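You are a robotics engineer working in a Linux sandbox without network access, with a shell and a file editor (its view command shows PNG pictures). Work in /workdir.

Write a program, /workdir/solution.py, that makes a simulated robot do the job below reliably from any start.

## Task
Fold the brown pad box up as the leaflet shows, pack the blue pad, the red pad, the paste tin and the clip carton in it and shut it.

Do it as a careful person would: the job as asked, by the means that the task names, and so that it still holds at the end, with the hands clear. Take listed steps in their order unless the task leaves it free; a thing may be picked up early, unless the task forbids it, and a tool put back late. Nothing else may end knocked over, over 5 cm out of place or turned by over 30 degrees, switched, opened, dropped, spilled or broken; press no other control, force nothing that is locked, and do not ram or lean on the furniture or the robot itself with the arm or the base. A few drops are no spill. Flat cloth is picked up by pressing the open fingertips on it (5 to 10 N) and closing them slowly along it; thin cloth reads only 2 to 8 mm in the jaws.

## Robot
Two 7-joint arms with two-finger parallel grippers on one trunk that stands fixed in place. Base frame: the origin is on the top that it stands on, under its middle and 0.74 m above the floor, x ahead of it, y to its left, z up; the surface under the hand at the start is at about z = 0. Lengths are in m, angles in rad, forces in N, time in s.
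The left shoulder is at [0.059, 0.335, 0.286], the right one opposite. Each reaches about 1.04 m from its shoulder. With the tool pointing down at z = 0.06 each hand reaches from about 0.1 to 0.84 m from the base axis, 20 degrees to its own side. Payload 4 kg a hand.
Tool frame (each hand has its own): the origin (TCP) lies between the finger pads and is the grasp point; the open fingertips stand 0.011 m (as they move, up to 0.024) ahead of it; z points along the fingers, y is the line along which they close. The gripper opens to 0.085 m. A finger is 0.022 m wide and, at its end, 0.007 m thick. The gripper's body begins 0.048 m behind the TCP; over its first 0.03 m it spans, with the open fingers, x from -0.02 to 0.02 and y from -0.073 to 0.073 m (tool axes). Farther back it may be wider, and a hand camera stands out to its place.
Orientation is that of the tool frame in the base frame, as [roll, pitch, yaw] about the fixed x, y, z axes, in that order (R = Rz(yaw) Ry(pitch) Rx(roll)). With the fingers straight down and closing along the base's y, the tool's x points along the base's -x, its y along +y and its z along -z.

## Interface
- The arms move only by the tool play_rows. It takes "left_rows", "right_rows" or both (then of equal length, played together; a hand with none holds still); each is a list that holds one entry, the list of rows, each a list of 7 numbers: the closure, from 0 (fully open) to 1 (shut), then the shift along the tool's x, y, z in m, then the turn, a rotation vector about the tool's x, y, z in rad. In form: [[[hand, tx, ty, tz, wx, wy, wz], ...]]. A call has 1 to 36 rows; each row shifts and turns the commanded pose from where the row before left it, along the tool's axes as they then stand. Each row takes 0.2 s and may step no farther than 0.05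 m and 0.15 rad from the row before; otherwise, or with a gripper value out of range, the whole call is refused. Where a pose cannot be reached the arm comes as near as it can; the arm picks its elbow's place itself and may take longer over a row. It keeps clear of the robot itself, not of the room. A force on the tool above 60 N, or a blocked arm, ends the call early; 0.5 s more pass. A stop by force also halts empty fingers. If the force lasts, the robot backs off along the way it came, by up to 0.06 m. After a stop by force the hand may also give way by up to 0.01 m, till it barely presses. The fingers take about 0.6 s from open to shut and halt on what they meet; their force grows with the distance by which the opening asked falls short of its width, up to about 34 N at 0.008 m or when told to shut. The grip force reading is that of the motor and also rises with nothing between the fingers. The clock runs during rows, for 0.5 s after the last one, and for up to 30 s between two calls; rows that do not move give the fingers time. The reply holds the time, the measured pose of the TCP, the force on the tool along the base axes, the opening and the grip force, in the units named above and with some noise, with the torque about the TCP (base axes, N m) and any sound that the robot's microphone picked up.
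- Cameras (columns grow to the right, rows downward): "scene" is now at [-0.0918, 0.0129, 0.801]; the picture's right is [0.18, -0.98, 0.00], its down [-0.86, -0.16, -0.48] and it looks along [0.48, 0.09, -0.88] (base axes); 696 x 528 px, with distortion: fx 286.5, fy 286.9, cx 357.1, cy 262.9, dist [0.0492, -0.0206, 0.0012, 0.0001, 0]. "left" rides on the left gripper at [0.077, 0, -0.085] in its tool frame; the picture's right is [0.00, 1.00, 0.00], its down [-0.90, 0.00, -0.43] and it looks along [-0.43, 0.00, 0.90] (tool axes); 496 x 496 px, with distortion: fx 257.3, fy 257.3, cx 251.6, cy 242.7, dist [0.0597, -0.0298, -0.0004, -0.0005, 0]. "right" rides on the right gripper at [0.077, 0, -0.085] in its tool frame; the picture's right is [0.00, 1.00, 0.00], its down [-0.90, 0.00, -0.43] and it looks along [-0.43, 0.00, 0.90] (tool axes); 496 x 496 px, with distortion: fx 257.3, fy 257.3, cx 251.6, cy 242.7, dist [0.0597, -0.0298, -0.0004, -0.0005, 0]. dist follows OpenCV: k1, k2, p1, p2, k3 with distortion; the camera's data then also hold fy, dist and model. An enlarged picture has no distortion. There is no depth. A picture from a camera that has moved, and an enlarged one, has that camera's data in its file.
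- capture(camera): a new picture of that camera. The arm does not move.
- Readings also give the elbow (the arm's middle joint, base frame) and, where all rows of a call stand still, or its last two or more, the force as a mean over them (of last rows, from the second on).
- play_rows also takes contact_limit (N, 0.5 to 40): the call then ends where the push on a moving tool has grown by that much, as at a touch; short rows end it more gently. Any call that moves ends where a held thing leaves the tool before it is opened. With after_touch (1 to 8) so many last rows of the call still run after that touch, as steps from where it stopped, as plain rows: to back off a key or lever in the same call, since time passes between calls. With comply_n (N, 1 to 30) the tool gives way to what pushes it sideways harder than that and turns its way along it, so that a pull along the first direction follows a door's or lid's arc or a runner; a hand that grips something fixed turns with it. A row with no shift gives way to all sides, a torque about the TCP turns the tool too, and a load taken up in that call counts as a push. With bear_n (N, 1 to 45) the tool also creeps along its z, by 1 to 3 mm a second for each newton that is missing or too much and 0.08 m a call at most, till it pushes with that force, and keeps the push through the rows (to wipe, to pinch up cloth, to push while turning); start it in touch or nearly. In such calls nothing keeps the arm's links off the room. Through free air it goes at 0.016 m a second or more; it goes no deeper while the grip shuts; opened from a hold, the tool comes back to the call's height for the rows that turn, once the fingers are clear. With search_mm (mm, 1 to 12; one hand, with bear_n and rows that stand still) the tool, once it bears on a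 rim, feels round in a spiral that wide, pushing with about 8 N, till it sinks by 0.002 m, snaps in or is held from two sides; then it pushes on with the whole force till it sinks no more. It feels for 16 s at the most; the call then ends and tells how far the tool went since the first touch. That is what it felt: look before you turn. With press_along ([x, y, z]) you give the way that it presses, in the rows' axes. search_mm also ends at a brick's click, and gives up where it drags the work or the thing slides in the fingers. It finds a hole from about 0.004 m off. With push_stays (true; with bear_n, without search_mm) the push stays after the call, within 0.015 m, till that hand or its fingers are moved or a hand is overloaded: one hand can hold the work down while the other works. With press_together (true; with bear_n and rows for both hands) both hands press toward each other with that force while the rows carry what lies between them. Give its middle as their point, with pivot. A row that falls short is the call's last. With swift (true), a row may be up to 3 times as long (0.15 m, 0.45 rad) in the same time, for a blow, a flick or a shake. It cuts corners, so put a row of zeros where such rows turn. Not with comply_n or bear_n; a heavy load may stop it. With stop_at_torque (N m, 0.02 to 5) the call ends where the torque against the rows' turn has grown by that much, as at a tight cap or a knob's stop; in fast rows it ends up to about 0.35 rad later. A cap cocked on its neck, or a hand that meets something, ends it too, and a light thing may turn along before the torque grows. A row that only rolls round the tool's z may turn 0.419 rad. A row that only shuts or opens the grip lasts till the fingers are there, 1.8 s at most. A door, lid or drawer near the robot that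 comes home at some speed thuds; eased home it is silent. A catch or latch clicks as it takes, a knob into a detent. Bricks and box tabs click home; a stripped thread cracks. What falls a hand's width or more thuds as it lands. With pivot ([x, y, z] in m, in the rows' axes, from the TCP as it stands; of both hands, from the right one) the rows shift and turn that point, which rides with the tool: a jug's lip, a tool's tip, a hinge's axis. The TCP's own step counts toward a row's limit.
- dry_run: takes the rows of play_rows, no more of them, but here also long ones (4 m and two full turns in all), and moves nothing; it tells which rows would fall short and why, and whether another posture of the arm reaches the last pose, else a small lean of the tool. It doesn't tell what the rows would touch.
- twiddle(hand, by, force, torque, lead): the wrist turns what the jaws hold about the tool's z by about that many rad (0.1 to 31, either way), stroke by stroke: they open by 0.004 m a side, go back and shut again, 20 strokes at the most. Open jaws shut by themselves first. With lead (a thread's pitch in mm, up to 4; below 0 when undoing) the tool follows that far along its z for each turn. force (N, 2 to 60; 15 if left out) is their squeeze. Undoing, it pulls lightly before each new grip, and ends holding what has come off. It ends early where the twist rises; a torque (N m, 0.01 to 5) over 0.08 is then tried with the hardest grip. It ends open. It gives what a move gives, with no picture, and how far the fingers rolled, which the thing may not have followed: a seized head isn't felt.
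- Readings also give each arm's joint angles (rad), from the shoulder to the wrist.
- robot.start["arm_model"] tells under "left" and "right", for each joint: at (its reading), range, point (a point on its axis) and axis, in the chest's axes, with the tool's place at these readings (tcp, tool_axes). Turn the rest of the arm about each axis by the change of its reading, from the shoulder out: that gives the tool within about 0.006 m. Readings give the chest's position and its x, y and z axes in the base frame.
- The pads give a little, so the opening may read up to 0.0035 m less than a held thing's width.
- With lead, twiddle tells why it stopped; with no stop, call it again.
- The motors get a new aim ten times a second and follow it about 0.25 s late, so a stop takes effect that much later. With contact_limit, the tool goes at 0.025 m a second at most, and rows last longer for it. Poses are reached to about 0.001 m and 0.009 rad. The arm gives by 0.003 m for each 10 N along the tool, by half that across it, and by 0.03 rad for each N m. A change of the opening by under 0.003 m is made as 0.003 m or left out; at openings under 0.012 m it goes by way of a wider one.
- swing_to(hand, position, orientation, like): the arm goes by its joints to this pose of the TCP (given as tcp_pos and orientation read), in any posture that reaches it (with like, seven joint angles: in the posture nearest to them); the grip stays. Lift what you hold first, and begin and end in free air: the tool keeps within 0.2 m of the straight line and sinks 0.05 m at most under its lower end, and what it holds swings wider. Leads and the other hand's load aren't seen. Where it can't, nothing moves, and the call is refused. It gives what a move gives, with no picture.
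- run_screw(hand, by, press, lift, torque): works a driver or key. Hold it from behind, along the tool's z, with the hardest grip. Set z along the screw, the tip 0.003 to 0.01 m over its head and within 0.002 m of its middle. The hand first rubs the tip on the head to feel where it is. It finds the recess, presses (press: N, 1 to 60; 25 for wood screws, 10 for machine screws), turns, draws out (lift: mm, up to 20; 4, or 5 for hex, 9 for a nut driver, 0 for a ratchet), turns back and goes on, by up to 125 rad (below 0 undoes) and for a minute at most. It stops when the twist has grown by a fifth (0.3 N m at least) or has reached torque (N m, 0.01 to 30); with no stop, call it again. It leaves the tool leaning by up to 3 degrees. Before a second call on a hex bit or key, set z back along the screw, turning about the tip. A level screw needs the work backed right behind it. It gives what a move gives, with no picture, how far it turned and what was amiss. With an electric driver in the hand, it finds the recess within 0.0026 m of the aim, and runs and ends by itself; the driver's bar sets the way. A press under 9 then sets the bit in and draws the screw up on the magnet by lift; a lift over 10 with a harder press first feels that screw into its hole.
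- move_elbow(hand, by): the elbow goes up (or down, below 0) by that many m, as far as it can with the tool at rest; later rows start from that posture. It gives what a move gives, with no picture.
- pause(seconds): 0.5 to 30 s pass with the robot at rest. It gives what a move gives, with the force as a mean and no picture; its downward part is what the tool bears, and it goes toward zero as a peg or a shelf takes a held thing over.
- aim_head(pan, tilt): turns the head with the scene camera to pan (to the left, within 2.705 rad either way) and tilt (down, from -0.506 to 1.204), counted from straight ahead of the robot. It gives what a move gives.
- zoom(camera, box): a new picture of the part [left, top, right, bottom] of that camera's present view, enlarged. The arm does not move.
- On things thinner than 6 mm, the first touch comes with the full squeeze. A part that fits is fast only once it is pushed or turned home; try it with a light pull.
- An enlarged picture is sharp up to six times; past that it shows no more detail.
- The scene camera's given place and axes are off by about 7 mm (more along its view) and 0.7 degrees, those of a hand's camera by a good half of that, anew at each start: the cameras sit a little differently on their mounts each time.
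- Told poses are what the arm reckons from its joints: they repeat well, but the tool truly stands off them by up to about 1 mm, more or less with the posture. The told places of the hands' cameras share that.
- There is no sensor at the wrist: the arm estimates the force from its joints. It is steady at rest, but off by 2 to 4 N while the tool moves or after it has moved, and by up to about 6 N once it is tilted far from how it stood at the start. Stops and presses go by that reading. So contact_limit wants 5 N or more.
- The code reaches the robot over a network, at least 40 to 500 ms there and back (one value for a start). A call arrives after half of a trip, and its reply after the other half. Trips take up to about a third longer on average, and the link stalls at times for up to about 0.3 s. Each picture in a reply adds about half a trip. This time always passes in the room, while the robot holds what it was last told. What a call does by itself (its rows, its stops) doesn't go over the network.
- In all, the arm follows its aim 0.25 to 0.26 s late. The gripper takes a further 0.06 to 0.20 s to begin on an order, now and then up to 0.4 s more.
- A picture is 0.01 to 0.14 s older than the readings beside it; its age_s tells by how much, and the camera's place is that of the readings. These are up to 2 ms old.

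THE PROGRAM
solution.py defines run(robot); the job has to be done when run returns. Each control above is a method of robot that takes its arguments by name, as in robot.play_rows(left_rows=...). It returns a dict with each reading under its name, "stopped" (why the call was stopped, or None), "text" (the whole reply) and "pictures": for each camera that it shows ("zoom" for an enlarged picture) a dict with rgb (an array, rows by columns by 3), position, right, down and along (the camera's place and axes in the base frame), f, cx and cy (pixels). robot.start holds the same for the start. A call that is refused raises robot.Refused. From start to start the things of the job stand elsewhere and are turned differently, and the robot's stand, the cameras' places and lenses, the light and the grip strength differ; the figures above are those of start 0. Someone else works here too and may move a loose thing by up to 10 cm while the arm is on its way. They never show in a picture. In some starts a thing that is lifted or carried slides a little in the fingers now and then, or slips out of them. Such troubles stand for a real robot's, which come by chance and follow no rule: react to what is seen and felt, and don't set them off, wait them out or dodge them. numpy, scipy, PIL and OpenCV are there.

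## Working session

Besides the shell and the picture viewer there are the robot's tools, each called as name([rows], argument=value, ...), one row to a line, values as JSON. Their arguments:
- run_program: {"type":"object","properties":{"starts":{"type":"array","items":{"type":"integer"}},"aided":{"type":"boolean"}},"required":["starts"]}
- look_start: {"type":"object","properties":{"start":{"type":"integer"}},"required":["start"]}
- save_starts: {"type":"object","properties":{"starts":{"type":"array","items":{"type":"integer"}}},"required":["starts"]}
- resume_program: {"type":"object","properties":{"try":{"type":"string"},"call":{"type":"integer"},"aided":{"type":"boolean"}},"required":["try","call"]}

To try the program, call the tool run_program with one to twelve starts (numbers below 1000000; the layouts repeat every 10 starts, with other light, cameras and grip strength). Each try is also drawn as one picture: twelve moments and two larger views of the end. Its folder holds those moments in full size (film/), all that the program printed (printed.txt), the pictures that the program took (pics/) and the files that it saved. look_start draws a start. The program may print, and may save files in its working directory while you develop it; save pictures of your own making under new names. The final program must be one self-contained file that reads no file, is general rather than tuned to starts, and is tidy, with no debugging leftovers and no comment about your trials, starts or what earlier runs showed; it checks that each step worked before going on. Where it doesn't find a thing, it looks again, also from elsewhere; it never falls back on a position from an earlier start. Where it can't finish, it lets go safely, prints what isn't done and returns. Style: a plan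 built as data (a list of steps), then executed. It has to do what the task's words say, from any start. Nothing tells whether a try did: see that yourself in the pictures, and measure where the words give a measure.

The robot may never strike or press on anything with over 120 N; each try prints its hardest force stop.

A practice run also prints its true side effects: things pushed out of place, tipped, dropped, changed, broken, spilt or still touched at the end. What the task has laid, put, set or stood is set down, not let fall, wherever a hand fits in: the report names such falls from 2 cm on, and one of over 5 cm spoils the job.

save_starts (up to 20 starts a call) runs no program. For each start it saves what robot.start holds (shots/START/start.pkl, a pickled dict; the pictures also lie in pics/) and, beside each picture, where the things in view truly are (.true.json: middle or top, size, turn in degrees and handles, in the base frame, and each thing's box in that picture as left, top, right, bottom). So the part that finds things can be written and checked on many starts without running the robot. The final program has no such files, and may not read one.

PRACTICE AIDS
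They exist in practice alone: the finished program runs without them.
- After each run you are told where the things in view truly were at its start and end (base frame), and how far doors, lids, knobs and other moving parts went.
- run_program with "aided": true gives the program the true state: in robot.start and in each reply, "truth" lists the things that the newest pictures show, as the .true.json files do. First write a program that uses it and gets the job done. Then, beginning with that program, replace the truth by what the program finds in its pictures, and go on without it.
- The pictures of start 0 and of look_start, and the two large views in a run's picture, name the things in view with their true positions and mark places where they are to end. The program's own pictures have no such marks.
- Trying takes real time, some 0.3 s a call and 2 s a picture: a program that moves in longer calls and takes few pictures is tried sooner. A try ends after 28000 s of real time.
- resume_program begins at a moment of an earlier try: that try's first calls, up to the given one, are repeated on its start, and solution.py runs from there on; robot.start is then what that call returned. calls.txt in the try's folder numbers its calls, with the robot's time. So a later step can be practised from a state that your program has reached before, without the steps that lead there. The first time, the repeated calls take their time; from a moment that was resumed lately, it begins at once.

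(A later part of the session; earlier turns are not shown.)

```bash
cd /workdir; sed -n 420,930p src/d_strokes.py
```

```text
                for side in (1, -1) for tilt in (8, 0) for lean in (-55, -45, -35, -25, -15, -5)
                for _, axes in square_leans(LEFT, (lean,), (0,), (1, 3))]

    def twist(self, place, spots):
        return ((spots[:, 1] - 0.05 * place) / 0.12) ** 2 + (spots[:, 0] + 0.064) * 8

    def folds(self, angle):
        return {"back": angle, "lid": -0.2 * angle}

    def spot(self, place):
        return -0.175, place * 0.1123, 0.019


class Pinch(Stroke):
    """One finger holds the front wall up while the other brings the inner wall down and its tabs home."""

    moving, spots = FRONT_PARTS, REAR_SPOTS
    hold = 38
    result = locks = {**dict.fromkeys(("front", "left side", "right side", "left front ear", "right front ear"), 89.5),
                      "rim": 81, "inner": 98}
    stages = [{}, {"front": 90}, {"front": 90, "rim": 100}, result]
    # (v, z) of the outer fingertip, outward lean, opening
    path = [(0.118, 0.022, 36, 0.085), (0.085, 0.03, 36, 0.085), (0.064, 0.037, 36, 0.085), (0.064, 0.037, 36, 0.043),
            (0.064, 0.034, 22, 0.038), (0.064, 0.028, 7, 0.033), (0.064, 0.018, 0, 0.029), (0.0645, 0.0045, 0, 0.029)]

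    def choices(self):
        return [(penalty + abs(place), axes, place) for place in (0, 0.03, -0.03)
                for penalty, axes in square_leans(AHEAD, SIDEWAYS[:5], (0,), (1, 3))]

    def twist(self, place, spots):
        return ((spots[:, 1] - place) / (0.06 - spots[:, 0])) ** 2

    @staticmethod
    def astride(axes, place, v, z, lean, opening):
        axes = turn(LEFT, rad(lean)) @ axes
        front = axes[:, 1] * np.sign(axes[0, 1])
        tip = np.array([v, place, z + FINGER_HALF_WIDTH * abs(axes[2, 0])])
        return Pose(tip - front * opening / 2 - axes[:, 2] * reach(opening), axes, opening)

    def keys(self, axes, place):
        return [self.astride(axes, place, *self.path[k]) for k in (0, 2, 5, 7)]

    def work(self, hand, helper):
        def astride(*spot):
            return self.astride(hand.axes, hand.place, *spot)

        hand.move(hand.keys[1])
        for a, b in zip(self.path, self.path[1:]):
            hand.move(*[astride(*spot) for spot in np.linspace(a, b, 7)[1:]])
        hand.move(*[astride(0.0655, 0.005, 0, opening) for opening in (0.026, 0.023, 0.02)])
        # The tabs rub hard on the base, so the arm helps the jaws by pulling away from the hand that holds.
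        home = astride(0.0655, 0.005, 0, 0.01)._replace(opening=0)
        away = unit([0.06 - helper.place[0], hand.place - helper.place[1], 0])
        for pull in (0, 0.008, 0.016, 0.023, 0.029, 0.035):
            hand.move(*[home._replace(at=home.at + away * pull)] * 3, step=0.005)
            if hand.opening() < 0.012 or hand.force() @ away < -36:
                break
        hand.move(home, step=0.005)
        hand.grip(0.035)
        # Without the click of its tabs the inner wall springs back, and would hang on a finger.
        if "click" not in hand.rig.reading["text"]:
            self.let_go(hand)

    def let_go(self, hand):
        hand.grip(FULL_OPENING)

    def done(self, folds):
        return folds["front"] > 80 and folds["rim"] + folds["inner"] > 160


class Reopen(Stroke):
    """Shut fingers reach in under a lid that has not caught, and lay it back flat on the bench."""

    moving, hover = LID_PARTS, 0.17
    result = {"back": 9, "lid": 10}
    stages = [{}, result]
    path = [(0.06, 0.068), (-0.06, 0.075), (-0.12, 0.075), (-0.17, 0.05), (-0.195, 0.02), (-0.195, -0.001)]  # (v, z)

    def choices(self):
        return [(penalty / 4 + 4 * abs(place), axes, place) for place in (0, 0.03, -0.03)
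                for penalty, axes in square_leans(AHEAD, SIDEWAYS[:5], (30,), (1, 3))]

    def helper(self, box):
        return None

    def tips(self, axes, place):
        return [stylus(np.array([v, place, z]), axes, AHEAD, UP) for v, z in self.path]

    def keys(self, axes, place):
        return self.tips(axes, place)[::4]

    def perform(self, hand):
        tips = self.tips(hand.axes, hand.place)
        hand.move(tips[0])
        hand.move(*tips[1:], tips[-1], tips[-2], step=0.008)

    def done(self, folds):
        return folds["back"] < 35 and folds["lid"] < 22


class Close(Stroke):
    """Shut fingers push the lid up and over from behind, back the rear wall, and at last press the lid home."""

    moving, hover = LID_PARTS, 0.17
    ajar = 62
    stages = [{}, {"back": 90}, {"back": 90, "lid": ajar}, {"back": 90, "lid": 80}, {"back": 90, "lid": 90}]
    result = {"back": 88, "lid": 92, "tuck": 87}
    meetings = ((slice(0, 4), 1), (3, 2), (4, 2), (4, 3), (5, 3))
    remedies = Reopen(), TuckCrease(), RaiseBack()

    def choices(self):
        return [(penalty + 4 * abs(place), axes, place) for place in (0, 0.025, -0.025)
                for penalty, axes in square_leans(-AHEAD, SIDEWAYS[:5], (0, 10), (0, 2))]

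    def helper(self, box):
        return Tuck()

    def twist(self, place, spots):
        return 20 * np.abs(spots - place)

    def outcomes(self):
        """A lid that is not caught springs back, less so where its wings stick between the sides."""
        return super().outcomes() + [{"back": back, "lid": 47, "tuck": 55} for back in (52, 70, 88)]

    def done(self, folds):
        """With the lid down, a flap that had not gone in would lie flat on a wall."""
        return folds["back"] > 80 and folds["lid"] > 85 and min(folds[name] for name in LID_PARTS[2:]) > 30

    @staticmethod
    def behind(axes, place, back, lid, off=0.0):
        """The tip behind the lid, near its end."""
        box = ORIGIN.folded({"back": back, "lid": lid})
        if back + lid < 90:
            return stylus(box.at(-0.2255, place, 0, "lid") - UP * 0.014 - AHEAD * off, axes, -AHEAD, UP)
        spot = box.at(np.interp(back + lid, (90, 110, 150), (-0.21, -0.205, -0.165)), place, -off, "lid")
        return edge_on(spot, axes, AHEAD, box.way(0, 0, -1, "lid"))

    @staticmethod
    def backing(axes, place, z, off=0.0):
        return stylus(np.array([-0.0655 - off, place, z]), axes, -AHEAD, UP)

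    @staticmethod
    def pressing(axes, place, z):
        return stylus(np.array([-0.01, place, z]), axes, UP)

    def keys(self, axes, place):
        return ([self.behind(axes, place, *folds) for folds in ((18, 0, 0.032), (90, 0), (90, self.ajar))]
                + [self.backing(axes, place, 0.028), self.pressing(axes, place, 0.056)])

    def settle(self, helper):
        near = Tuck.stopping(helper.axes, helper.place, 0.01)
        helper.move(hovering(near), near, helper.keys[1])

    def work(self, hand, helper):
        self.bring_over(hand, helper, np.clip(hand.job.box.folds["tuck"], 40, 55))
        self.tuck_in(hand, helper)

    def bring_over(self, hand, helper, tuck):
        """Bring the lid ajar over the tray, with the helper on its tuck and the hand behind the back wall."""
        rear = hand.axes, hand.place
        # The tip starts low, so that it draws the lid up: the least push toward the hinge would buckle it.
        back, lid = max(hand.job.box.folds["back"] - 6, 10), hand.job.box.folds["lid"]
        hand.move(hand.keys[1], self.behind(*rear, back, lid, 0.032), step=0.02)
        hand.move(*[self.behind(*rear, a, lid, np.interp(a - back, (0, 15), (0.01, 0))) for a in np.linspace(back, 90, 13)],
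                  *[self.behind(*rear, 90, a) for a in np.linspace(lid, 30, 6)[1:]], step=0.02)
        Tuck.stand_off(helper)
        hand.move(*[self.behind(*rear, 90, a) for a in np.linspace(30, self.ajar, 10)])
        hand.job.glance([{}, {"back": 90, "lid": self.ajar}], least=0.45)
        if hand.job.box.folds["back"] < 75 or hand.job.box.folds["lid"] > self.ajar + 15:
            raise Stuck("the lid does not stand ready to be tucked in")
        Tuck.take_over(helper, self.ajar, tuck)
        hand.move(self.behind(*rear, 90, self.ajar, 0.008), self.backing(*rear, 0.08, 0.015),
                  self.backing(*rear, 0.028, 0.015), step=0.02)

    def tuck_in(self, hand, helper):
        rear = hand.axes, hand.place
        hand.move(self.backing(*rear, 0.028, -0.003), step=0.005)
        for spot in Tuck.path:
            if SABOTAGE == [0]: SABOTAGE.pop(); print('SABOTAGE 0'); helper.shift((0.04, 0, 0.02)); break  #D
            helper.move(Tuck.on_tuck(helper.axes, helper.place, *spot), step=0.004)
            if SABOTAGE and spot is Tuck.path[SABOTAGE[-1]]: SABOTAGE.pop(); helper.shift((0.03, 0, 0.02)); raise Stuck('SABOTAGE')  #D
        helper.shift(AHEAD * 0.001)
        hand.move(self.backing(*rear, 0.028, 0.006), self.backing(*rear, 0.075, 0.006),
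                  self.pressing(*rear, 0.075), self.pressing(*rear, 0.056))
        helper.shift((0.03, 0, 0.005))
        hand.move(self.pressing(*rear, 0.043), step=0.002)
        hand.move(self.pressing(*rear, 0.055), step=0.003)


class Tuck(Stroke):
    """Shut fingers keep the tray from sliding, then fold the tuck in behind the front wall."""

    moving = LID_PARTS + FRONT_PARTS
    stages = [{}, {"back": 90, "lid": Close.ajar}, {"back": 90, "lid": 80}]
    # (lid, tuck, how far the tip is sent into the card)
    path = [(64, 70, -0.002), (65, 85, -0.004), (66, 100, -0.006), (70, 102, -0.007), (74, 102, -0.007), (78, 100, -0.007)]

    def choices(self):
        return [(penalty / 4 + 4 * abs(place), axes, place) for place in (0, 0.025, -0.025)
                for penalty, axes in square_leans(AHEAD, SIDEWAYS[:3], (30,), (1, 3))]

    @staticmethod
    def stopping(axes, place, off=0.0):
        return edge_on(np.array([0.0655 + off, place, 0.025]), axes, -AHEAD, AHEAD)

    @staticmethod
    def on_tuck(axes, place, lid, tuck, off=0.0):
        """The tip on the tuck, but never so low that it could hook behind the front wall."""
        box = ORIGIN.folded({"back": 90, "lid": lid, "tuck": tuck})
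        pose = edge_on(box.at(-0.2425, place, -off, "tuck"), axes, -AHEAD, box.way(0, 0, -1, "tuck"))
        lowest = pose.at[2] + axes[2, 2] * SHUT_REACH - half_span(axes, UP)
        return pose._replace(at=pose.at + UP * max(WALL_TOP - lowest, 0))

    @staticmethod
    def stand_off(helper):
        helper.move(Tuck.stopping(helper.axes, helper.place, 0.06))

    @staticmethod
    def take_over(helper, lid, tuck):
        """Come down on the tuck from where the helper stands off, and hold the lid ajar by it."""
        front = helper.axes, helper.place
        out, over = Tuck.stopping(*front, 0.06), Tuck.on_tuck(*front, lid, tuck, 0.012)
        helper.move(out._replace(at=np.append(out.at[:2], over.at[2])), over,
                    *[Tuck.on_tuck(*front, a, tuck) for a in range(lid, Close.ajar, 9)],
                    Tuck.on_tuck(*front, Close.ajar + 2, tuck + 10), step=0.015)

    def keys(self, axes, place):
        return [self.stopping(axes, place), self.on_tuck(axes, place, Close.ajar, 45), self.on_tuck(axes, place, 78, 100)]



# ---------------------------------------------------------------- sliding the box and carrying things

def detour(start, via, goal, room, scale, count):
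    """A short path of even steps, near a first guess, along which room(points) stays above zero as far as it can."""
    random = np.random.default_rng(0)
    blend = np.maximum(1 - np.abs(np.linspace(0, 4, 25)[:, None] - np.arange(5)), 0)
    corners = np.array([start, (start + via) / 2, via, (via + goal) / 2, goal])
    for scatter in np.geomspace(0.07, 0.004, 40):
        trials = corners + blend[::6, 1:4] @ random.normal(0, scatter, (50, 3, len(start))) / scale
        trials[0] = corners
        paths = blend @ trials
        steps = norm(np.diff(paths, axis=1) * scale, axis=-1)
        costs = np.sqrt(24 * (steps ** 2).sum(1)) + 20 * (np.maximum(-room(paths)[:, 1:], 0) * (0.02 + steps) * 12).sum(1)
        corners = trials[costs.argmin()]
    along = np.append(0, np.cumsum(steps[costs.argmin()]))
    even = np.linspace(0, along[-1], count + 1)
    return np.column_stack([np.interp(even, along, column) for column in paths[costs.argmin()].T]), costs.min()


class Slide(Stroke):
    """Both hands press on the flat blank and take it through some places."""

    hold, tolerance = 10, 0.025
    spots = (grid((0.135, 0.085, 0.0, -0.085, -0.14, -0.2), (-0.09, 0, 0.09))
             + grid((0.085, 0, -0.085), (-0.138, 0.138)) + grid((-0.24,), (-0.07, 0, 0.07)))

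    def __init__(self, box, places):
        self.steps = [Box([*box.local(Box(place).at(0, 0))[:2], place[2] - box.place[2]]) for place in places]
        self.meetings = [(k, k) for k in range(len(places) + 1)]

    def choices(self):
        return [(penalty, axes, spot) for penalty, axes in free_leans((0, 25), 6) for spot in self.spots]

    def keys(self, axes, place):
        return [stylus(step.at(*place, CARD), axes, UP) for step in self.steps]

    def twist(self, place, spots):
        return (0.22 / np.maximum(norm(spots - place, axis=1), 0.01)) ** 3

    def helper(self, box):
        return self

    def perform(self, hand, helper):
        rig, paths = hand.rig, {}
        for one in (hand, helper):
            self.settle(one)
            depth = rig.aim[one.name].at[2] - one.keys[1].at[2]
            paths[one.name] = [pose._replace(at=pose.at + UP * depth) for pose in one.world(one.keys[1:])]
        count = int(max(norm(b.at - a.at) for path in paths.values() for a, b in zip(path, path[1:])) / 0.012) + 1
        ended = rig.play({name: [a._replace(at=at) for a, b in zip(path, path[1:])
                                 for at in np.linspace(a.at, b.at, count + 1)[1:]]
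                          for name, path in paths.items()}, contact_limit=22)
        for one in (hand, helper): show(rig, one.name, 'drag')  #D
        if not ended:
            raise Stuck("a fingertip caught on the bench")


class Tow(Slide):
    """One hand pinches a side that stands, and takes the box through some places."""

    tolerance = 0.008

    def __init__(self, box, places):
        super().__init__(box, places)
        self.sides = [side for side, name in ((1, "left side"), (-1, "right side")) if box.folds[name] > 60]

    def choices(self):
        return [(penalty, axes, (v, side * 0.119, 0.03)) for side in self.sides for v in (0, 0.03, -0.03)
                for penalty, axes in square_leans(LEFT, SIDEWAYS, (0,), (1, 3))]

    def keys(self, axes, place):
        turned = [step.frame()[0] @ axes for step in self.steps]
        return [Pose(step.at(*place) - axes[:, 2] * SHUT_REACH, axes, 0.03) for step, axes in zip(self.steps, turned)]

    def obstacles(self, box):
        return [(box.standing(), FINGERTIPS)] * 2

    def helper(self, box):
        return None

    def perform(self, hand):
        hand.move(hand.keys[1])
        hand.grip(0)
        hand.move(*[key._replace(opening=0) for key in hand.keys[1:]], step=0.015)
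        self.let_go(hand)

    def let_go(self, hand):
        hand.grip(0.03)


TRAY = np.array([[-0.066, -0.1135], [0.053, 0.1135]])  # (v, u) of the floor on which the lid's flaps do not come down
OVER_WALL = 0.06


def footprint(name, thing):
    """Points on and in the outline of a thing's underside."""
    outline = OUTLINES[name]
    flat = fill(outline.points[outline.vertices], 0.006)
    flat = flat[outside_by(outline, flat) < 1e-4]
    return flat @ turn(UP, thing.heading)[:, :2].T + thing.at


def in_box(box, thing):
    return Thing(box.local(thing.at), thing.heading - box.place[2])


def on_bench(box, thing):
    return Thing(box.at(*thing.at), thing.heading + box.place[2])


class Pack:
    """Take a thing from above and set it down in the tray, with its length across the tray."""

    fair, result = 2.0, {}

    def __init__(self, name, width, lengthwise, spot):
        self.name, self.width, self.lengthwise = name, width, lengthwise
        self.usual = self.spot = np.array(spot)
        self.cameras = (np.pi / 2, -np.pi / 2) if lengthwise else (0, np.pi)
        self.round = OUTLINES[name] is DISC

    def swept(self, box):
        return box.standing()

    def menus(self, box):
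        return None

    @staticmethod
    def room(points, packed):
        """How far sets of points keep inside the tray's floor and from the things on it, all in the box's own frame."""
        gaps = [(points[..., :2] - TRAY[0]).min(-1), (TRAY[1] - points[..., :2]).min(-1)]
        gaps += [outside_by(OUTLINES[name], (points - thing.at) @ turn(UP, thing.heading)) for name, thing in packed.items()]
        return np.min(gaps, (0, -1))

    def done(self, thing, packed):
        return self.room(footprint(self.name, thing), packed) > -0.002

    def choose_spot(self, packed):
        """Of the spots with room for the thing and the fingers, take the one nearest to the usual."""
        closing, across = (LEFT, AHEAD) if self.lengthwise else (AHEAD, LEFT)
        fingers = [s * (self.width / 2 + 0.011) * closing + t * FINGER_HALF_WIDTH * across for s, t in grid((1, -1), (-1, 0, 1))]
        shape = np.vstack([footprint(self.name, Thing(np.zeros(3), np.pi / 2)), fingers])
        spots = self.usual + np.array(grid(np.arange(-24, 25) * 0.003, np.arange(-48, 49) * 0.003))
        knuckles = np.column_stack([spots[:, 0], np.abs(spots[:, 1])]) + (self.width / 2 + 0.03) * closing[:2]
        spots = spots[(knuckles < TRAY[1]).all(1)]
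        room = self.room(spots[:, None] @ np.eye(2, 3) + shape, packed)
        if room.max() < 0.001:
            raise Failed("there is no room for it in the tray")
        self.spot = spots[np.argmin(norm(spots - self.usual, axis=1) + 40 * np.maximum(0.004 - room, 0))]

    def holding(self, arm, at, camera, opening, most=3):
        """The grip on the thing when its underside is at a point; near the shoulder the wrist has to lean away."""
        away = (at - arm.shoulder) * [1, 1, 0]
        axes = leaning(unit(away), np.clip((0.27 - norm(away)) * 170, 0, most), level(camera))
        return Pose(at - axes[:, 2] * (reach(self.width) + 0.002), axes, opening)

    def taking(self, arm, thing, camera):
        return self.holding(arm, thing.at, camera, min(self.width + 0.018, FULL_OPENING))

    def paths(self, arms, hand, bench, thing, box):
        """Ways for the thing's underside, on either side of the mast: low, but over the wall of the tray."""
        lid = box.standing(set(PANELS) - set(LID_PARTS))
        lid = lid[lid[:, 2] > 0.042][::2] * [1, 1, 0]
        keep_off = [(np.array(spot), distance) for spot, distance in (
            ((0.02, 0, 0), 0.135), ((-0.05, 0, 0), 0.135), (arms[hand].column[0], 0.21), (arms[OTHER[hand]].column[0], 0.16))]

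        def room(points):
            points = points @ np.eye(2, 3)
            return np.min([norm(points - spot, axis=-1) - distance for spot, distance in keep_off]
                          + [bench.support(points) - 0.05, bench.apart(points) - 0.06,
                             gap(points[..., None, :], 0.0, lid, 0.07)], 0)

        start, goal = thing.at[:2], box.at(*self.spot)[:2]
        vias = [(start + goal) / 2]
        if to_segment(np.zeros(2), start, goal) < 0.16:
            vias = [side * 0.17 * unit(goal - start)[::-1] * [1, -1] for side in (1, -1)]
        for via in vias:
            points = detour(start, via, goal, room, 1.0, 12)[0] @ np.eye(2, 3)
            outside = (np.abs(box.local(points)[:, :2]) - [0.066, 0.121]).max(1)
            points[:, 2] = np.where(outside < 0.11, OVER_WALL, 0.043)
            if gap(points * [1, 1, 0], 0.0, lid, 0.05) > 0 and bench.support(points).min() > 0.01:
                yield points

    def menu(self, arms, hand, bench, things, box):
        thing = things[self.name]
        neighbours = np.vstack([footprint(name, other) for name, other in things.items() if name != self.name]) * [1, 1, 0]
        picks = np.arange(8) * np.pi / 4 if self.round else np.add(self.cameras, thing.heading)
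        arm, options = arms[hand], []
        for points in self.paths(arms, hand, bench, thing, box):
            along = np.linspace(0, 1, len(points))
            for pick, put, extra, timing in itertools.product(picks, self.cameras, (0, -1, 1), (1, 0.5, 2)):
                spin = wrap(box.place[2] + np.pi / 2 + put - pick) + 2 * np.pi * extra
                if abs(spin) < 4.5:
                    take = self.taking(arm, thing, pick)
                    fingers = hand_spheres(take.opening)[0][:2] @ take.axes.T + take.at
                    crowding = 150 * max(0.014 - gap(fingers * [1, 1, 0], 0, neighbours, 0), 0)
                    carried = [self.holding(arm, point, pick + spin * f ** timing, self.width, 3 + 40 * f * (1 - f))
                               for point, f in zip(points, along)]
                    leave = self.holding(arm, box.at(*self.spot, CARD), pick + spin, self.width)
                    options.append(Option(crowding + 0.15 * abs(spin) + 0.2 * abs(np.log(timing)),
                                          [hovering(take, 0.12), take, *carried, leave], None, pick - thing.heading))
        if not options:
            return None
        obstacles = [(box.standing(), FINGERTIPS * (k > 1)) for k in range(len(options[0].keys))]
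        return make_menu(options, obstacles)._replace(first=8)

    def camera(self, hand, thing):
        """The heading of the hand's camera for a grip on the thing, next to the one that it has."""
        now = np.arctan2(*hand.rig.aim[hand.name].axes[1::-1, 0])
        return now if self.round else now + wrap(2 * (thing.heading + self.cameras[0] - now)) / 2

    def take(self, hand, thing):
        """Feel for the surface beside the thing, centre the fingers on it and grip it."""
        rig, name, arm = hand.rig, hand.name, hand.rig.arms[hand.name]
        above = self.taking(arm, at_height(thing, 0.036), self.camera(hand, thing))
        rig.move(name, hovering(above, 0.08), above, step=0.02)
        rig.shift(name, -UP * 0.05, step=0.003, contact_limit=8)
        floor = rig.measured(name).at[2] - reach(above.opening)
        print('   floor %.4f' % floor, end=' '); show(rig, name, 'touch')  #D
        floor = float(np.clip(floor, 0, None))
        if floor > 0.024:
            raise Stuck("the fingers met something on the way down")
        rig.shift(name, UP * 0.004)
        seen = hand.job.confirm(self.name, hand.job.eyes.view(name), at_height(thing, floor))
        if seen is None:
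            raise Stuck(f"the {self.name} is not between the fingers")
        rig.move(name, self.taking(arm, seen, self.camera(hand, thing)), step=0.004)
        hand.grip(0)
        show(rig, name, 'grip')  #D
        if abs(hand.opening() - self.width) > 0.012:
            raise Stuck(f"the fingers did not get hold of the {self.name}")

    def carry(self, hand, *poses, **options):
        """Tells whether the hand went all the way; the thing is looked for under the hand if it has slipped out."""
        rig = hand.rig
        ended = rig.move(hand.name, *[pose._replace(opening=0) for pose in poses], carrying=True, **options)
        hand.job.things[self.name] = self.underside(hand)
        if hand.opening() < self.width - 0.012 or "held thing" in (rig.reading["stopped"] or ""):
            raise Stuck(f"the {self.name} slipped out of the fingers")
        return ended

    def underside(self, hand):
        """Where the thing is if it sits in the middle of the grip."""
        pose = hand.rig.measured(hand.name)
        return Thing(pose.at + pose.axes[:, 2] * (reach(self.width) + 0.002), np.arctan2(*pose.axes[1::-1, 0]) - self.cameras[0])

    def put(self, hand, limit):
        """See how the thing sits in the fingers, and lower it till it rests on its spot."""
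        job, leave = hand.job, hand.keys[-1]
        job.glance(cameras=("scene", hand.name))
        meant = self.underside(hand)
        seen = job.sighting(self.name, job.views[-1:], meant, 0.025, CLOSE_UP) or meant
        camera = np.arctan2(*leave.axes[1::-1, 0])
        camera += wrap(2 * (job.box.place[2] + np.pi / 2 + self.cameras[0] - camera)) / 2
        print('   in hand', (seen.at - meant.at) @ hand.rig.aim[hand.name].axes * 1e3)  #D
        above, below = (self.holding(hand.rig.arms[hand.name], job.box.at(*self.spot, z) + meant.at - seen.at, camera, 0)
                        for z in (OVER_WALL, -0.001))
        self.carry(hand, above, step=0.01)
        self.carry(hand, below, step=0.003, contact_limit=limit)
        show(hand.rig, hand.name, 'down %.4f' % self.underside(hand).at[2])  #D
        if self.underside(hand).at[2] < CARD + 0.013:
            return True
        self.carry(hand, above, step=0.01)
        return False

    def perform(self, hand, thing):
        self.take(hand, thing)
        if not (self.carry(hand, *hand.keys[2:-1], step=0.02) and any(self.put(hand, limit) for limit in (8, 11, 14))):
            raise Stuck(f"the {self.name} met something on its way")
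        hand.grip(self.width + 0.008)

    def let_go(self, hand):
        """Set down whatever is still between the fingers."""
        if hand.rig.aim[hand.name].opening == 0 and hand.opening() > 0.012:
            hand.rig.shift(hand.name, -UP * max(self.underside(hand).at[2], 0.002), step=0.003, contact_limit=8, carrying=True)
            hand.grip(min(hand.opening() + 0.008, FULL_OPENING))
```

```bash
cd /workdir; cat src/e_job.py src/f_run.py
```

```text
# ---------------------------------------------------------------- the job

def side(name):
    return Crease(name + " side", (0, 0.04, -0.04), 145, 88, carried=(name + " front ear", name + " back ear"), press=25)


def wing(name):
    return Crease(name + " wing", (0, 0.012, -0.012), 160, 97, LID_SPOTS, press=10)


PLAN = [
    ("fold the left side up", side("left")),
    ("fold the right side up", side("right")),
    ("turn the left front ear in", Ear("left front ear", 150)),
    ("turn the right front ear in", Ear("right front ear", 150)),
    ("turn the left back ear in", Ear("left back ear", 165)),
    ("turn the right back ear in", Ear("right back ear", 165)),
    ("crease the top of the front wall", TopCrease()),
    ("raise the front wall", RaiseFront()),
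    ("roll it over the ears till its tabs sit in the slots", Pinch()),
    ("fold the left wing of the lid up", wing("left")),
    ("fold the right wing of the lid up", wing("right")),
    ("fold the tuck of the lid up", TuckCrease()),
    ("raise the back wall", RaiseBack()),
    ("pack the blue pad", Pack("blue pad", 0.045, False, (-0.028, -0.054))),
    ("pack the red pad", Pack("red pad", 0.045, False, (-0.028, 0.054))),
    ("pack the paste tin", Pack("paste tin", 0.044, True, (0.0235, 0.055))),
    ("pack the clip carton", Pack("clip carton", 0.07, True, (0.0235, -0.035))),
    ("shut the lid", Close()),
]


def around(point, radius):
    return point + radius * np.array([AHEAD, LEFT, -AHEAD, -LEFT])


class Job:
    """What is known of the box and the things, and how each kind of step is done and checked."""

    def __init__(self, robot):
        self.rig = Rig(robot)
        self.eyes = Eyes(self.rig)
        self.box, self.firm, self.views = ORIGIN, {}, []
        self.things, self.packed, self.misses = {}, {}, dict.fromkeys(LOOKS, 0)
        self.step, self.places, self.place = PLAN[0][1], {}, None

    # ------------------------------------------------------------ looking

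    def glance(self, guesses=({},), loose=(), cameras=CAMERAS, least=0.55):
        """Follow the box from where the arms stand, from each guess at its folds; the loose creases may stand anyhow.

        Gives the best fit and those that do about as well, or none if the pictures do not show the box clearly."""
        boxes = [self.box.folded(guess) for guess in guesses]
        views = self.views = self.eyes.look(np.vstack([box.points() for box in boxes]), cameras)
        note(self, views, 'look', loose)  #D
        fits = [track(box, views, self.firm) for box in boxes]
        if loose:
            fits += [align(unfolded(fit, views, loose), views, self.firm) for fit in fits]
        scores = np.array([evidence(fit, views) for fit in fits])
        check(self, fits[scores.argmax()], views, loose, fits, scores)  #D
        fits = [fits[n] for n in np.argsort(-scores) if scores[n] > scores.max() - 15]
        if clearness(fits[0], views) < least:
            return []
        self.box = fits[0]
        return fits

    def face_box(self):
        self.eyes.face(self.box.at(-0.05, 0))

    def look(self, guesses=({},), loose=()):
        """Find the box: where it was, then with the arms out of the way, then with its folds sprung back, then anywhere."""
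        for attempt in range(5):
            if attempt:
                self.stand_clear(room=0.05 * attempt)
            if attempt > 1:
                loose = tuple(name for name in PANELS if name in loose or self.box.folds[name] > 8 and name not in self.firm)
            if attempt > 2:
                self.box = discover(self.box, self.eyes.panorama(0.4 * (attempt - 3)), self.firm)
                self.face_box()
            fits = self.glance(guesses, loose)
            if fits:
                return fits
        raise Failed("the box is not to be seen")

    def sighting(self, name, views, expected, radius, least=0.55):
        """The thing where the pictures show it on the bench, within a radius of the expected place and at its height; or None."""
        found = recognise(name, views, expected, radius, self.rig.bench)
        check_thing(self, name, views, found, expected, radius)  #D
        return found[0][1] if found and found[0][0] > least else None

    def confirm(self, name, view, expected):
        """The thing as a hand's camera shows it. Where that keeps missing what the head has just seen, the head is trusted."""
        thing = self.sighting(name, [view], expected, 0.02, CLOSE_UP)
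        self.misses[name] += thing is None
        return thing or (expected if self.misses[name] > 3 else None)

    def spot(self, name, views, expected=ANYWHERE, radius=0.65):
        """A thing that may lie on the board or lower, or None; its likeliest places are looked at enlarged."""
        bench, judged = self.rig.bench, []
        found = recognise(name, views, at_height(expected, 0.007), radius, bench)
        check_thing(self, name, views, found, at_height(expected, 0.007), radius)  #D
        for score, guess in found:
            if score > 0.3 and len(judged) < 3 and all(norm(guess.at - other.at) > 0.03 for other in judged):
                judged.append(guess)
                floor = 0.012 if bench.board[Bench.cells(guess.at)[:2]] or not bench.board.any() else 0.002
                thing = self.sighting(name, views + [self.eyes.closeup(around(guess.at, 0.07))], at_height(guess, floor), 0.03)
                if thing:
                    return thing
        return None

    def seek(self, name):
        """Find a thing: near where it was, then with the arms out of the way, then anywhere on the bench."""
        last = self.things[name]
        for attempt in range(4):
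            if attempt:
                self.stand_clear(last.at, 0.06 * attempt)
            if attempt > 1:
                thing = self.spot(name, self.eyes.panorama(0.4 * (attempt - 2)))
                self.face_box()
            else:
                thing = self.spot(name, self.eyes.look(around(last.at, 0.13), CAMERAS), last, 0.15 + 0.05 * attempt)
            if thing:
                self.things[name] = thing
                return
        raise Failed(f"the {name} is not to be seen")

    def look_round(self):
        """Find the box, the things and the clear part of the bench; the arms go out of the way if one is not seen."""
        rig, eyes = self.rig, self.eyes
        for attempt, offset in enumerate((0, 0.4, -0.3)):
            if attempt:
                self.stand_clear(0.3 * AHEAD, 0.1 * attempt)
            views = eyes.panorama(offset)
            note(self, views, 'round', ())  #D
            box = eyes.learn(discover(ORIGIN, views, self.firm), views)
            views = [eyes.read(view.picture, "scene") for view in views]
            rig.bench = survey(views, rig.shape(), np.zeros(GROUND.shape[:2], bool))
            self.things = {name: self.spot(name, views) for name in LOOKS}
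            self.box = box or ORIGIN
            if box and all(self.things.values()) and self.glance(cameras=("scene",)):
                rig.bench = survey(views, rig.shape(), board_under(self.things.values()))
                return
        raise Failed("the box or one of the things is not to be seen")

    def calibrate(self, hands):
        """Look at the flat blank from two opposite sides, which shows how the cameras sit on their mounts."""
        rig = self.rig
        menu = make_menu([Option(6 * norm(np.add(spot, (0.03, 0))),
                                 [Pose([*spot, 0.2] + 0.03 * level(a), tool_axes(-UP, level(a)), 0.0)], None, a)
                          for spot in grid((-0.1, -0.03, 0.04, 0.1), (-0.07, 0, 0.07)) for a in np.arange(12) * np.pi / 6])

        def cost(couple):
            a, b = couple
            return a.cost + b.cost + 2 * np.cos(a.option.place - b.option.place) + 0.1 * np.abs(a.joints - b.joints).max()

        for _ in range(3):
            self.face_box()
            views = []
            for hand in hands:
                found = ways(rig.arms, hand, placed(menu, self.box), rig.bench, rig.joints(hand))
                for way in min(itertools.combinations(found[:150], 2), key=cost, default=()):
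                    if rig.take_places([way], self.obstacles()):
                        views.append(self.eyes.view(hand))
            self.stand_clear()
            views += self.eyes.look(self.box.points(), ("scene",))
            note(self, views, 'calib', ())  #D
            box = self.eyes.learn(self.box, views)
            if box:
                self.box = box
                check(self, box, views)  #D
                return
            self.look()
        raise Failed("the cameras do not agree on where the box lies")

    def obstacles(self):
        return self.box.standing()

    # ------------------------------------------------------------ choosing

    def teams(self, stroke, menus, box, count=1, now=False, tried=()):
        """The cheapest ways to do a stroke, as (cost, worker, helper); now counts in the travel from the present postures."""
        rig, found = self.rig, []

        def ways_of(hand, menu, most):
            return ways(rig.arms, hand, placed(menu, box), rig.bench, rig.joints(hand) if now else None, most, tried)

        for hand, other in OTHER.items():
            workers = ways_of(hand, menus[0], 80 if now else 30)
            if len(menus) == 1:
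                found += [(way.cost, way) for way in workers]
            elif workers:
                found += pairs(workers, ways_of(other, menus[1], 300), stroke, count)
        return sorted(found, key=lambda team: team[0])[:count]

    def carries(self, pack, box, tried=()):
        """The ways to take a thing to the tray, the cheapest first."""
        rig, found = self.rig, []
        for hand in HANDS:
            menu = pack.menu(rig.arms, hand, rig.bench, self.things, box)
            found += ways(rig.arms, hand, menu, rig.bench, rig.joints(hand), tried=tried)
        return sorted(found, key=lambda way: way.cost)

    def roomy_places(self, swept):
        """The present place, then those where the blank lies on the bench and its flaps clear the robot, with penalties."""
        bench, arms = self.rig.bench, self.rig.arms.values()
        places = np.array([self.box.place, *itertools.product(CELLS[24:-24:2], CELLS[16:-16:2], rad(np.arange(-180, 180, 15)))])
        body, flat = (np.vstack([ORIGIN.spread(name, PANELS[name].outline) for name in names])
                      for names in (("base", "lid"), PANELS))
        places = places[bench.support(scattered(body, places)).min(1) > 0.01]
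        margin = bench.margin(scattered(flat, places)).min(1)
        places, margin = places[margin > 0.012], margin[margin > 0.012]
        swept = np.unique(np.round(swept / 0.03), axis=0) * 0.03
        room = to_capsules(scattered(swept, places), 0, MAST + [arm.column for arm in arms])
        far = np.max([norm(places[:, :2] - arm.shoulder[:2], axis=1) for arm in arms], 0)
        penalty = (6 * np.maximum(1 - room / 0.14, 0) ** 2 + 3 * np.maximum(1 - margin / 0.06, 0) ** 2
                   + 10 * np.maximum(far - 0.65, 0))
        order = np.argsort(penalty + 2 * apart(places, self.box.place))
        order = order[room[order] > 0.03][:300]
        here = penalty[order][apart(places[order], self.box.place) == 0]
        return np.vstack([self.box.place, places[order]]), np.append(here.min(initial=np.inf), penalty[order])

    def awkwardness(self, step, box, menus):
        """How much more a step costs at a place than where there is plenty of room."""
        found = [team[0] for team in self.teams(step, menus, box)] if menus else [way.cost for way in self.carries(step, box)]
        return max(min(found, default=np.inf) - step.fair, 0)

    def choose_places(self, shunned=()):
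        """Choose a place for the box at each step from the present one on, so that all have room and it is seldom moved.

        The cheapest sequence is found from hopeful guesses, which are replaced by true costs along it till none is left."""
        steps = [step for _, step in PLAN]
        steps = steps[steps.index(self.step):]
        states = [ORIGIN.folded(self.box.folds)]
        for step in steps:
            states.append(states[-1].folded(step.result))
        menus = [step.menus(state) for step, state in zip(steps, states)]
        places, penalty = self.roomy_places(np.vstack([step.swept(state) for step, state in zip(steps, states)]))
        distance = apart(places[:, None], places)
        moves = np.where(distance > 0, 1.2 + 5 * distance, 0)
        standing = np.tile(penalty / len(PLAN), (len(steps), 1))
        standing[0] += sum(6 * np.exp(-(apart(places, place) / 0.05) ** 2) for place in shunned)
        extra, known = np.zeros(standing.shape), np.zeros(standing.shape, bool)
        trouble, checked = np.ones(len(steps)), set()
        count = 0; t0 = time.time()  #D
        while True:
            total, sources = np.where(np.arange(len(places)), np.inf, 0), []
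            for k in range(len(steps)):
                through = total[:, None] + moves * (1 if len(states[k].standing()) else 0.4)
                sources.append(through.argmin(0))
                total = through.min(0) + extra[k] + standing[k]
            if not np.isfinite(total.min()):
                raise Failed("there is no room to work on the box")
            path = [total.argmin()]
            for source in sources[:0:-1]:
                path.insert(0, source[path[0]])
            doubts = [k for k, n in enumerate(path) if not known[k, n]]
            tows = [(k, a, b) for k, (a, b) in enumerate(zip([0] + path, path))
                    if a != b and (k, a, b) not in checked and len(states[k].standing())]
            if tows:
                k, a, b = tows[0]
                checked.add(tows[0])
                if self.course(states[k].moved(places[a]), places[b])[1] > 0.003:
                    moves += 3 * np.exp(-(distance[a, :, None] ** 2 + distance[b] ** 2) / 0.06 ** 2) * (distance > 0)
                    moves[a, b] += 30
                    print('   no tow', k, places[a], places[b])  #D
            elif doubts:
                k = max(doubts, key=trouble.__getitem__)
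                n = path[k]
                cost = self.awkwardness(steps[k], states[k].moved(places[n]), menus[k])
                extra[k] = np.where(known[k], extra[k], np.maximum(extra[k], min(cost, 4) * np.exp(-(distance[n] / 0.05) ** 2)))
                extra[k, n], known[k, n] = cost + cost ** 2 / 4, True
                trouble[k] += 0.3 * (min(cost, 8) - trouble[k])
                count += 1  #D
            else:
                print('places', total.min(), count, len(places), '%.0fs' % (time.time() - t0), extra[range(len(path)), path].round(1))  #D
                for k, n in enumerate(path): (k == 0 or n != path[k - 1]) and print('   from', k, places[n] * [1, 1, 57.3])  #D
                self.places.update(zip(steps, places[path]))
                self.place = self.places[self.step]
                return

    # ------------------------------------------------------------ doing

    def course(self, box, goal):
        """Places that lead the box to a goal, and by how much it comes too near to something on the way."""
        rig, here, shape = self.rig, box.place, box.moved(ORIGIN.place)
        rim = np.vstack([shape.spread(name, panel.outline) for name, panel in PANELS.items()])
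        standing = np.unique(np.round(shape.standing() / 0.02), axis=0) * 0.02
        middles = np.array([[0.0, 0, 0], [-0.1, 0, 0]])
        posts = MAST[:-1] + [arm.column for arm in rig.arms.values()]

        def room(places):
            free = to_capsules(scattered(standing, places), 0.02, posts) if len(standing) else 1
            return np.minimum(np.minimum(rig.bench.margin(scattered(rim, places)).min(-1) - 0.02, free),
                              rig.bench.support(scattered(middles, places)).min(-1) - 0.06)

        spin = wrap(goal[2] - here[2])
        goals = [np.append(goal[:2], here[2] + a) for a in (spin, spin - 2 * np.pi * np.sign(spin))[:1 + (abs(spin) > 2)]]
        path = np.linspace(here, goals[0], 25)
        least = min(room(path[[0, -1]]).min(), 0)
        if room(path).min() < least - 0.002:
            path = min((detour(here, (here + end) / 2, end, room, np.array([1, 1, 0.2]), 24) for end in goals),
                       key=lambda found: found[1])[0]
        return path, least - room(path).min() - 0.005

    def slide(self):
        """Bring the box to the place chosen for the work, in as few legs as the arms' reach allows.

        Once the lid is up, the sides cannot be pinched any more and the box stays where it is."""
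        kind = Tow if len(self.box.standing()) else Slide
        for _ in range(8):
            if apart(self.box.place, self.place) < kind.tolerance or self.box.folds["back"] > 60:
                return
            course, found = self.course(self.box, self.place)[0], []
            for share in (24, 18, 12, 6):
                stroke = kind(self.box, course[:share + 1:3])
                found += [(cost + (24 - share) / 3, course[share], stroke, team)
                          for cost, *team in self.teams(stroke, stroke.menus(self.box), self.box, 2, True)]
                if any(entry[0] < (30 - share) / 3 for entry in found):
                    break
            for _, goal, stroke, team in sorted(found, key=lambda entry: entry[0])[:5]:
                print('slide', self.box.place, '->', goal, [(w.hand, w.option.place) for w in team])  #D
                hands = self.take_up(stroke, team)
                if hands:
                    if apart(self.box.place, course[0]) < 0.012:
                        if self.attempt(stroke, *hands):
                            self.box = self.box.moved(goal)
                        self.look()
                    break
            else:
                return

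    def take_up(self, stroke, team):
        """Bring the hands over the box and look at it from there; gives the hands, if the arms can go on."""
        hands = [Hand(self, way) for way in team]
        if self.rig.take_places(team[::-1], self.obstacles()) and self.rig.reaches(stroke.rehearsal(*hands)):
            if self.glance():
                return hands
            self.look()
        return None

    def attempt(self, step, hand, *others):
        """Go through a step and lift the hands; tells whether nothing got in its way."""
        finished = False
        try:
            step.perform(hand, *others)
            finished = True
        except (Stuck, self.rig.robot.Refused) as trouble:
            print(f"  {trouble}")
        finally:
            if not finished:
                step.let_go(hand)
            self.rig.rise(hand.name, OTHER[hand.name])
        return finished

    def stand_clear(self, point=None, room=0.02):
        """Take both arms away from the box, or from a point, and out of the head's sight of it."""
        points = self.box.points()[::12] if point is None else around(point * [1, 1, 0], 0.06)
        sight = np.linspace(points, MAST[-1][0], 8)[:-2].reshape(-1, 3)
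        for hand in HANDS * 2:
            self.rig.stand_aside(hand, sight, self.obstacles(), room)

    def approach(self, stroke, tried):
        """Bring both hands over the box for a stroke; ways like those tried before are shunned."""
        shunned = []
        for attempt in range(12):
            if attempt in (4, 8):
                shunned += [self.box.place, self.place]
                self.choose_places(shunned)
            if apart(self.box.place, self.place) > (0.02 if attempt else 0.03):
                self.slide()
            planned = self.box.place
            found = self.teams(stroke, stroke.menus(self.box), self.box, 3, True, tried)
            print('  costs', ['%.1f' % f[0] for f in found])  #D
            if not found or found[0][0] > stroke.fair + 2.5 and not attempt:
                continue
            _, *team = found[0]
            print('  ', *['%s z%s x%s %s c%.1f' % (w.hand, w.option.axes[:, 2].round(2), w.option.axes[:, 0].round(1), w.option.place, w.cost) for w in team])  #D
            hands = self.take_up(stroke, team)
            if apart(self.box.place, planned) > 0.015:
                continue
            tried += team
            if hands:
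                return hands
        raise Failed("the arms find no way to the box")

    def fold(self, stroke):
        """Do a stroke, and again till the box shows its result."""
        tried = []
        for _ in range(5):
            hands = self.approach(stroke, tried)
            guesses = [{**self.box.folds, **stroke.held, **outcome} for outcome in stroke.outcomes()]
            self.attempt(stroke, *hands)
            fits = self.glance(guesses, stroke.moving)
            if len({stroke.done(fit.folds) for fit in fits}) != 1:
                self.stand_clear()
                fits = self.look(guesses, stroke.moving)
            show(self.rig, hands[0].name, 'REST')  #D
            for fit in fits:
                if stroke.done(fit.folds):
                    self.box = fit.folded(stroke.locks)
                    self.firm.update(stroke.locks)
                    return
            print('   AGAIN')  #D
            for remedy in stroke.remedies:
                if not remedy.done(self.box.folds):
                    print('   REMEDY', type(remedy).__name__)  #D
                    self.fold(remedy)
        raise Failed("the card does not stay as it should")

    def fetch(self, pack, tried):
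        """Bring a hand over a thing and look at it from there; gives the hand, if nothing has been moved meanwhile."""
        rig, place, planned = self.rig, self.box.place, self.things[pack.name]
        pack.choose_spot(self.packed)
        for way in self.carries(pack, self.box, tried)[:6]:
            print('  ', way.hand, '%.1f' % way.cost, pack.spot)  #D
            tried.append(way)
            if rig.take_places([way], self.obstacles()) and rig.reaches({way.hand: way.option.keys[1:]}):
                self.glance(cameras=("scene", way.hand))
                thing = self.confirm(pack.name, self.views[-1], planned)
                turned = thing and not pack.round and np.cos(2 * (thing.heading - planned.heading)) < 0.8
                if not thing or turned or apart(self.box.place, place) > 0.015:
                    return None
                self.things[pack.name] = thing
                return Hand(self, way)
        if not pack.done(in_box(self.box, planned), {}):
            self.place = self.box.place + np.append(0.05 * unit(self.box.at(0, 0) - planned.at)[:2], 0)
        return None

    def pack(self, pack):
        """Take a thing to the tray, and again till it is seen to lie there; the box makes way if no hand can get at it.

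        What has slipped into the tray is taken again and set down, if the fingers fit round it."""
        tried, doubts = [], 0
        for _ in range(12):
            self.things.update({name: on_bench(self.box, thing) for name, thing in self.packed.items()})
            self.packed.pop(pack.name, None)
            self.seek(pack.name)
            thing = in_box(self.box, self.things[pack.name])
            if pack.done(thing, self.packed):
                if not doubts:
                    print('   packed', thing.at, '%.0f' % np.rad2deg(thing.heading))  #D
                    self.packed[pack.name] = thing
                    return
                doubts -= 1
            if apart(self.box.place, self.place) > 0.03:
                self.slide()
            hand = self.fetch(pack, tried)
            if hand:
                doubts = 0 if self.attempt(pack, hand, self.things[pack.name]) else 1
            self.look()
        raise Failed(f"the {pack.name} does not come to lie in the tray")

    def prepare(self):
        """Find everything, and bring the blank to where there is room to fold it."""
        self.look_round()
        self.calibrate(("left",))
        self.choose_places()
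        self.slide()
        self.calibrate(HANDS)

    def do(self, step):
        """Do a step of the plan; the things are looked at once more before the lid hides them."""
        self.step, self.place = step, self.places[step]
        if isinstance(step, Close):
            for pack in [other for other in self.places if isinstance(other, Pack)]:
                self.pack(pack)
        (self.fold if isinstance(step, Stroke) else self.pack)(step)

    def leave(self):
        """Take the hands away from the work."""
        self.rig.rise(*HANDS)
        if self.rig.bench:
            self.stand_clear()


def run(robot):
    job = Job(robot)
    remaining = list(PLAN)
    try:
        job.prepare()
        while remaining:
            job.do(remaining[0][1])
            print("Done:", remaining.pop(0)[0])
    except Exception as trouble:  # whatever it is, the hands are still taken away
        print(f"Stopped: {trouble}")
        print("Not done:", "; ".join(name for name, _ in remaining))
    job.leave()
```

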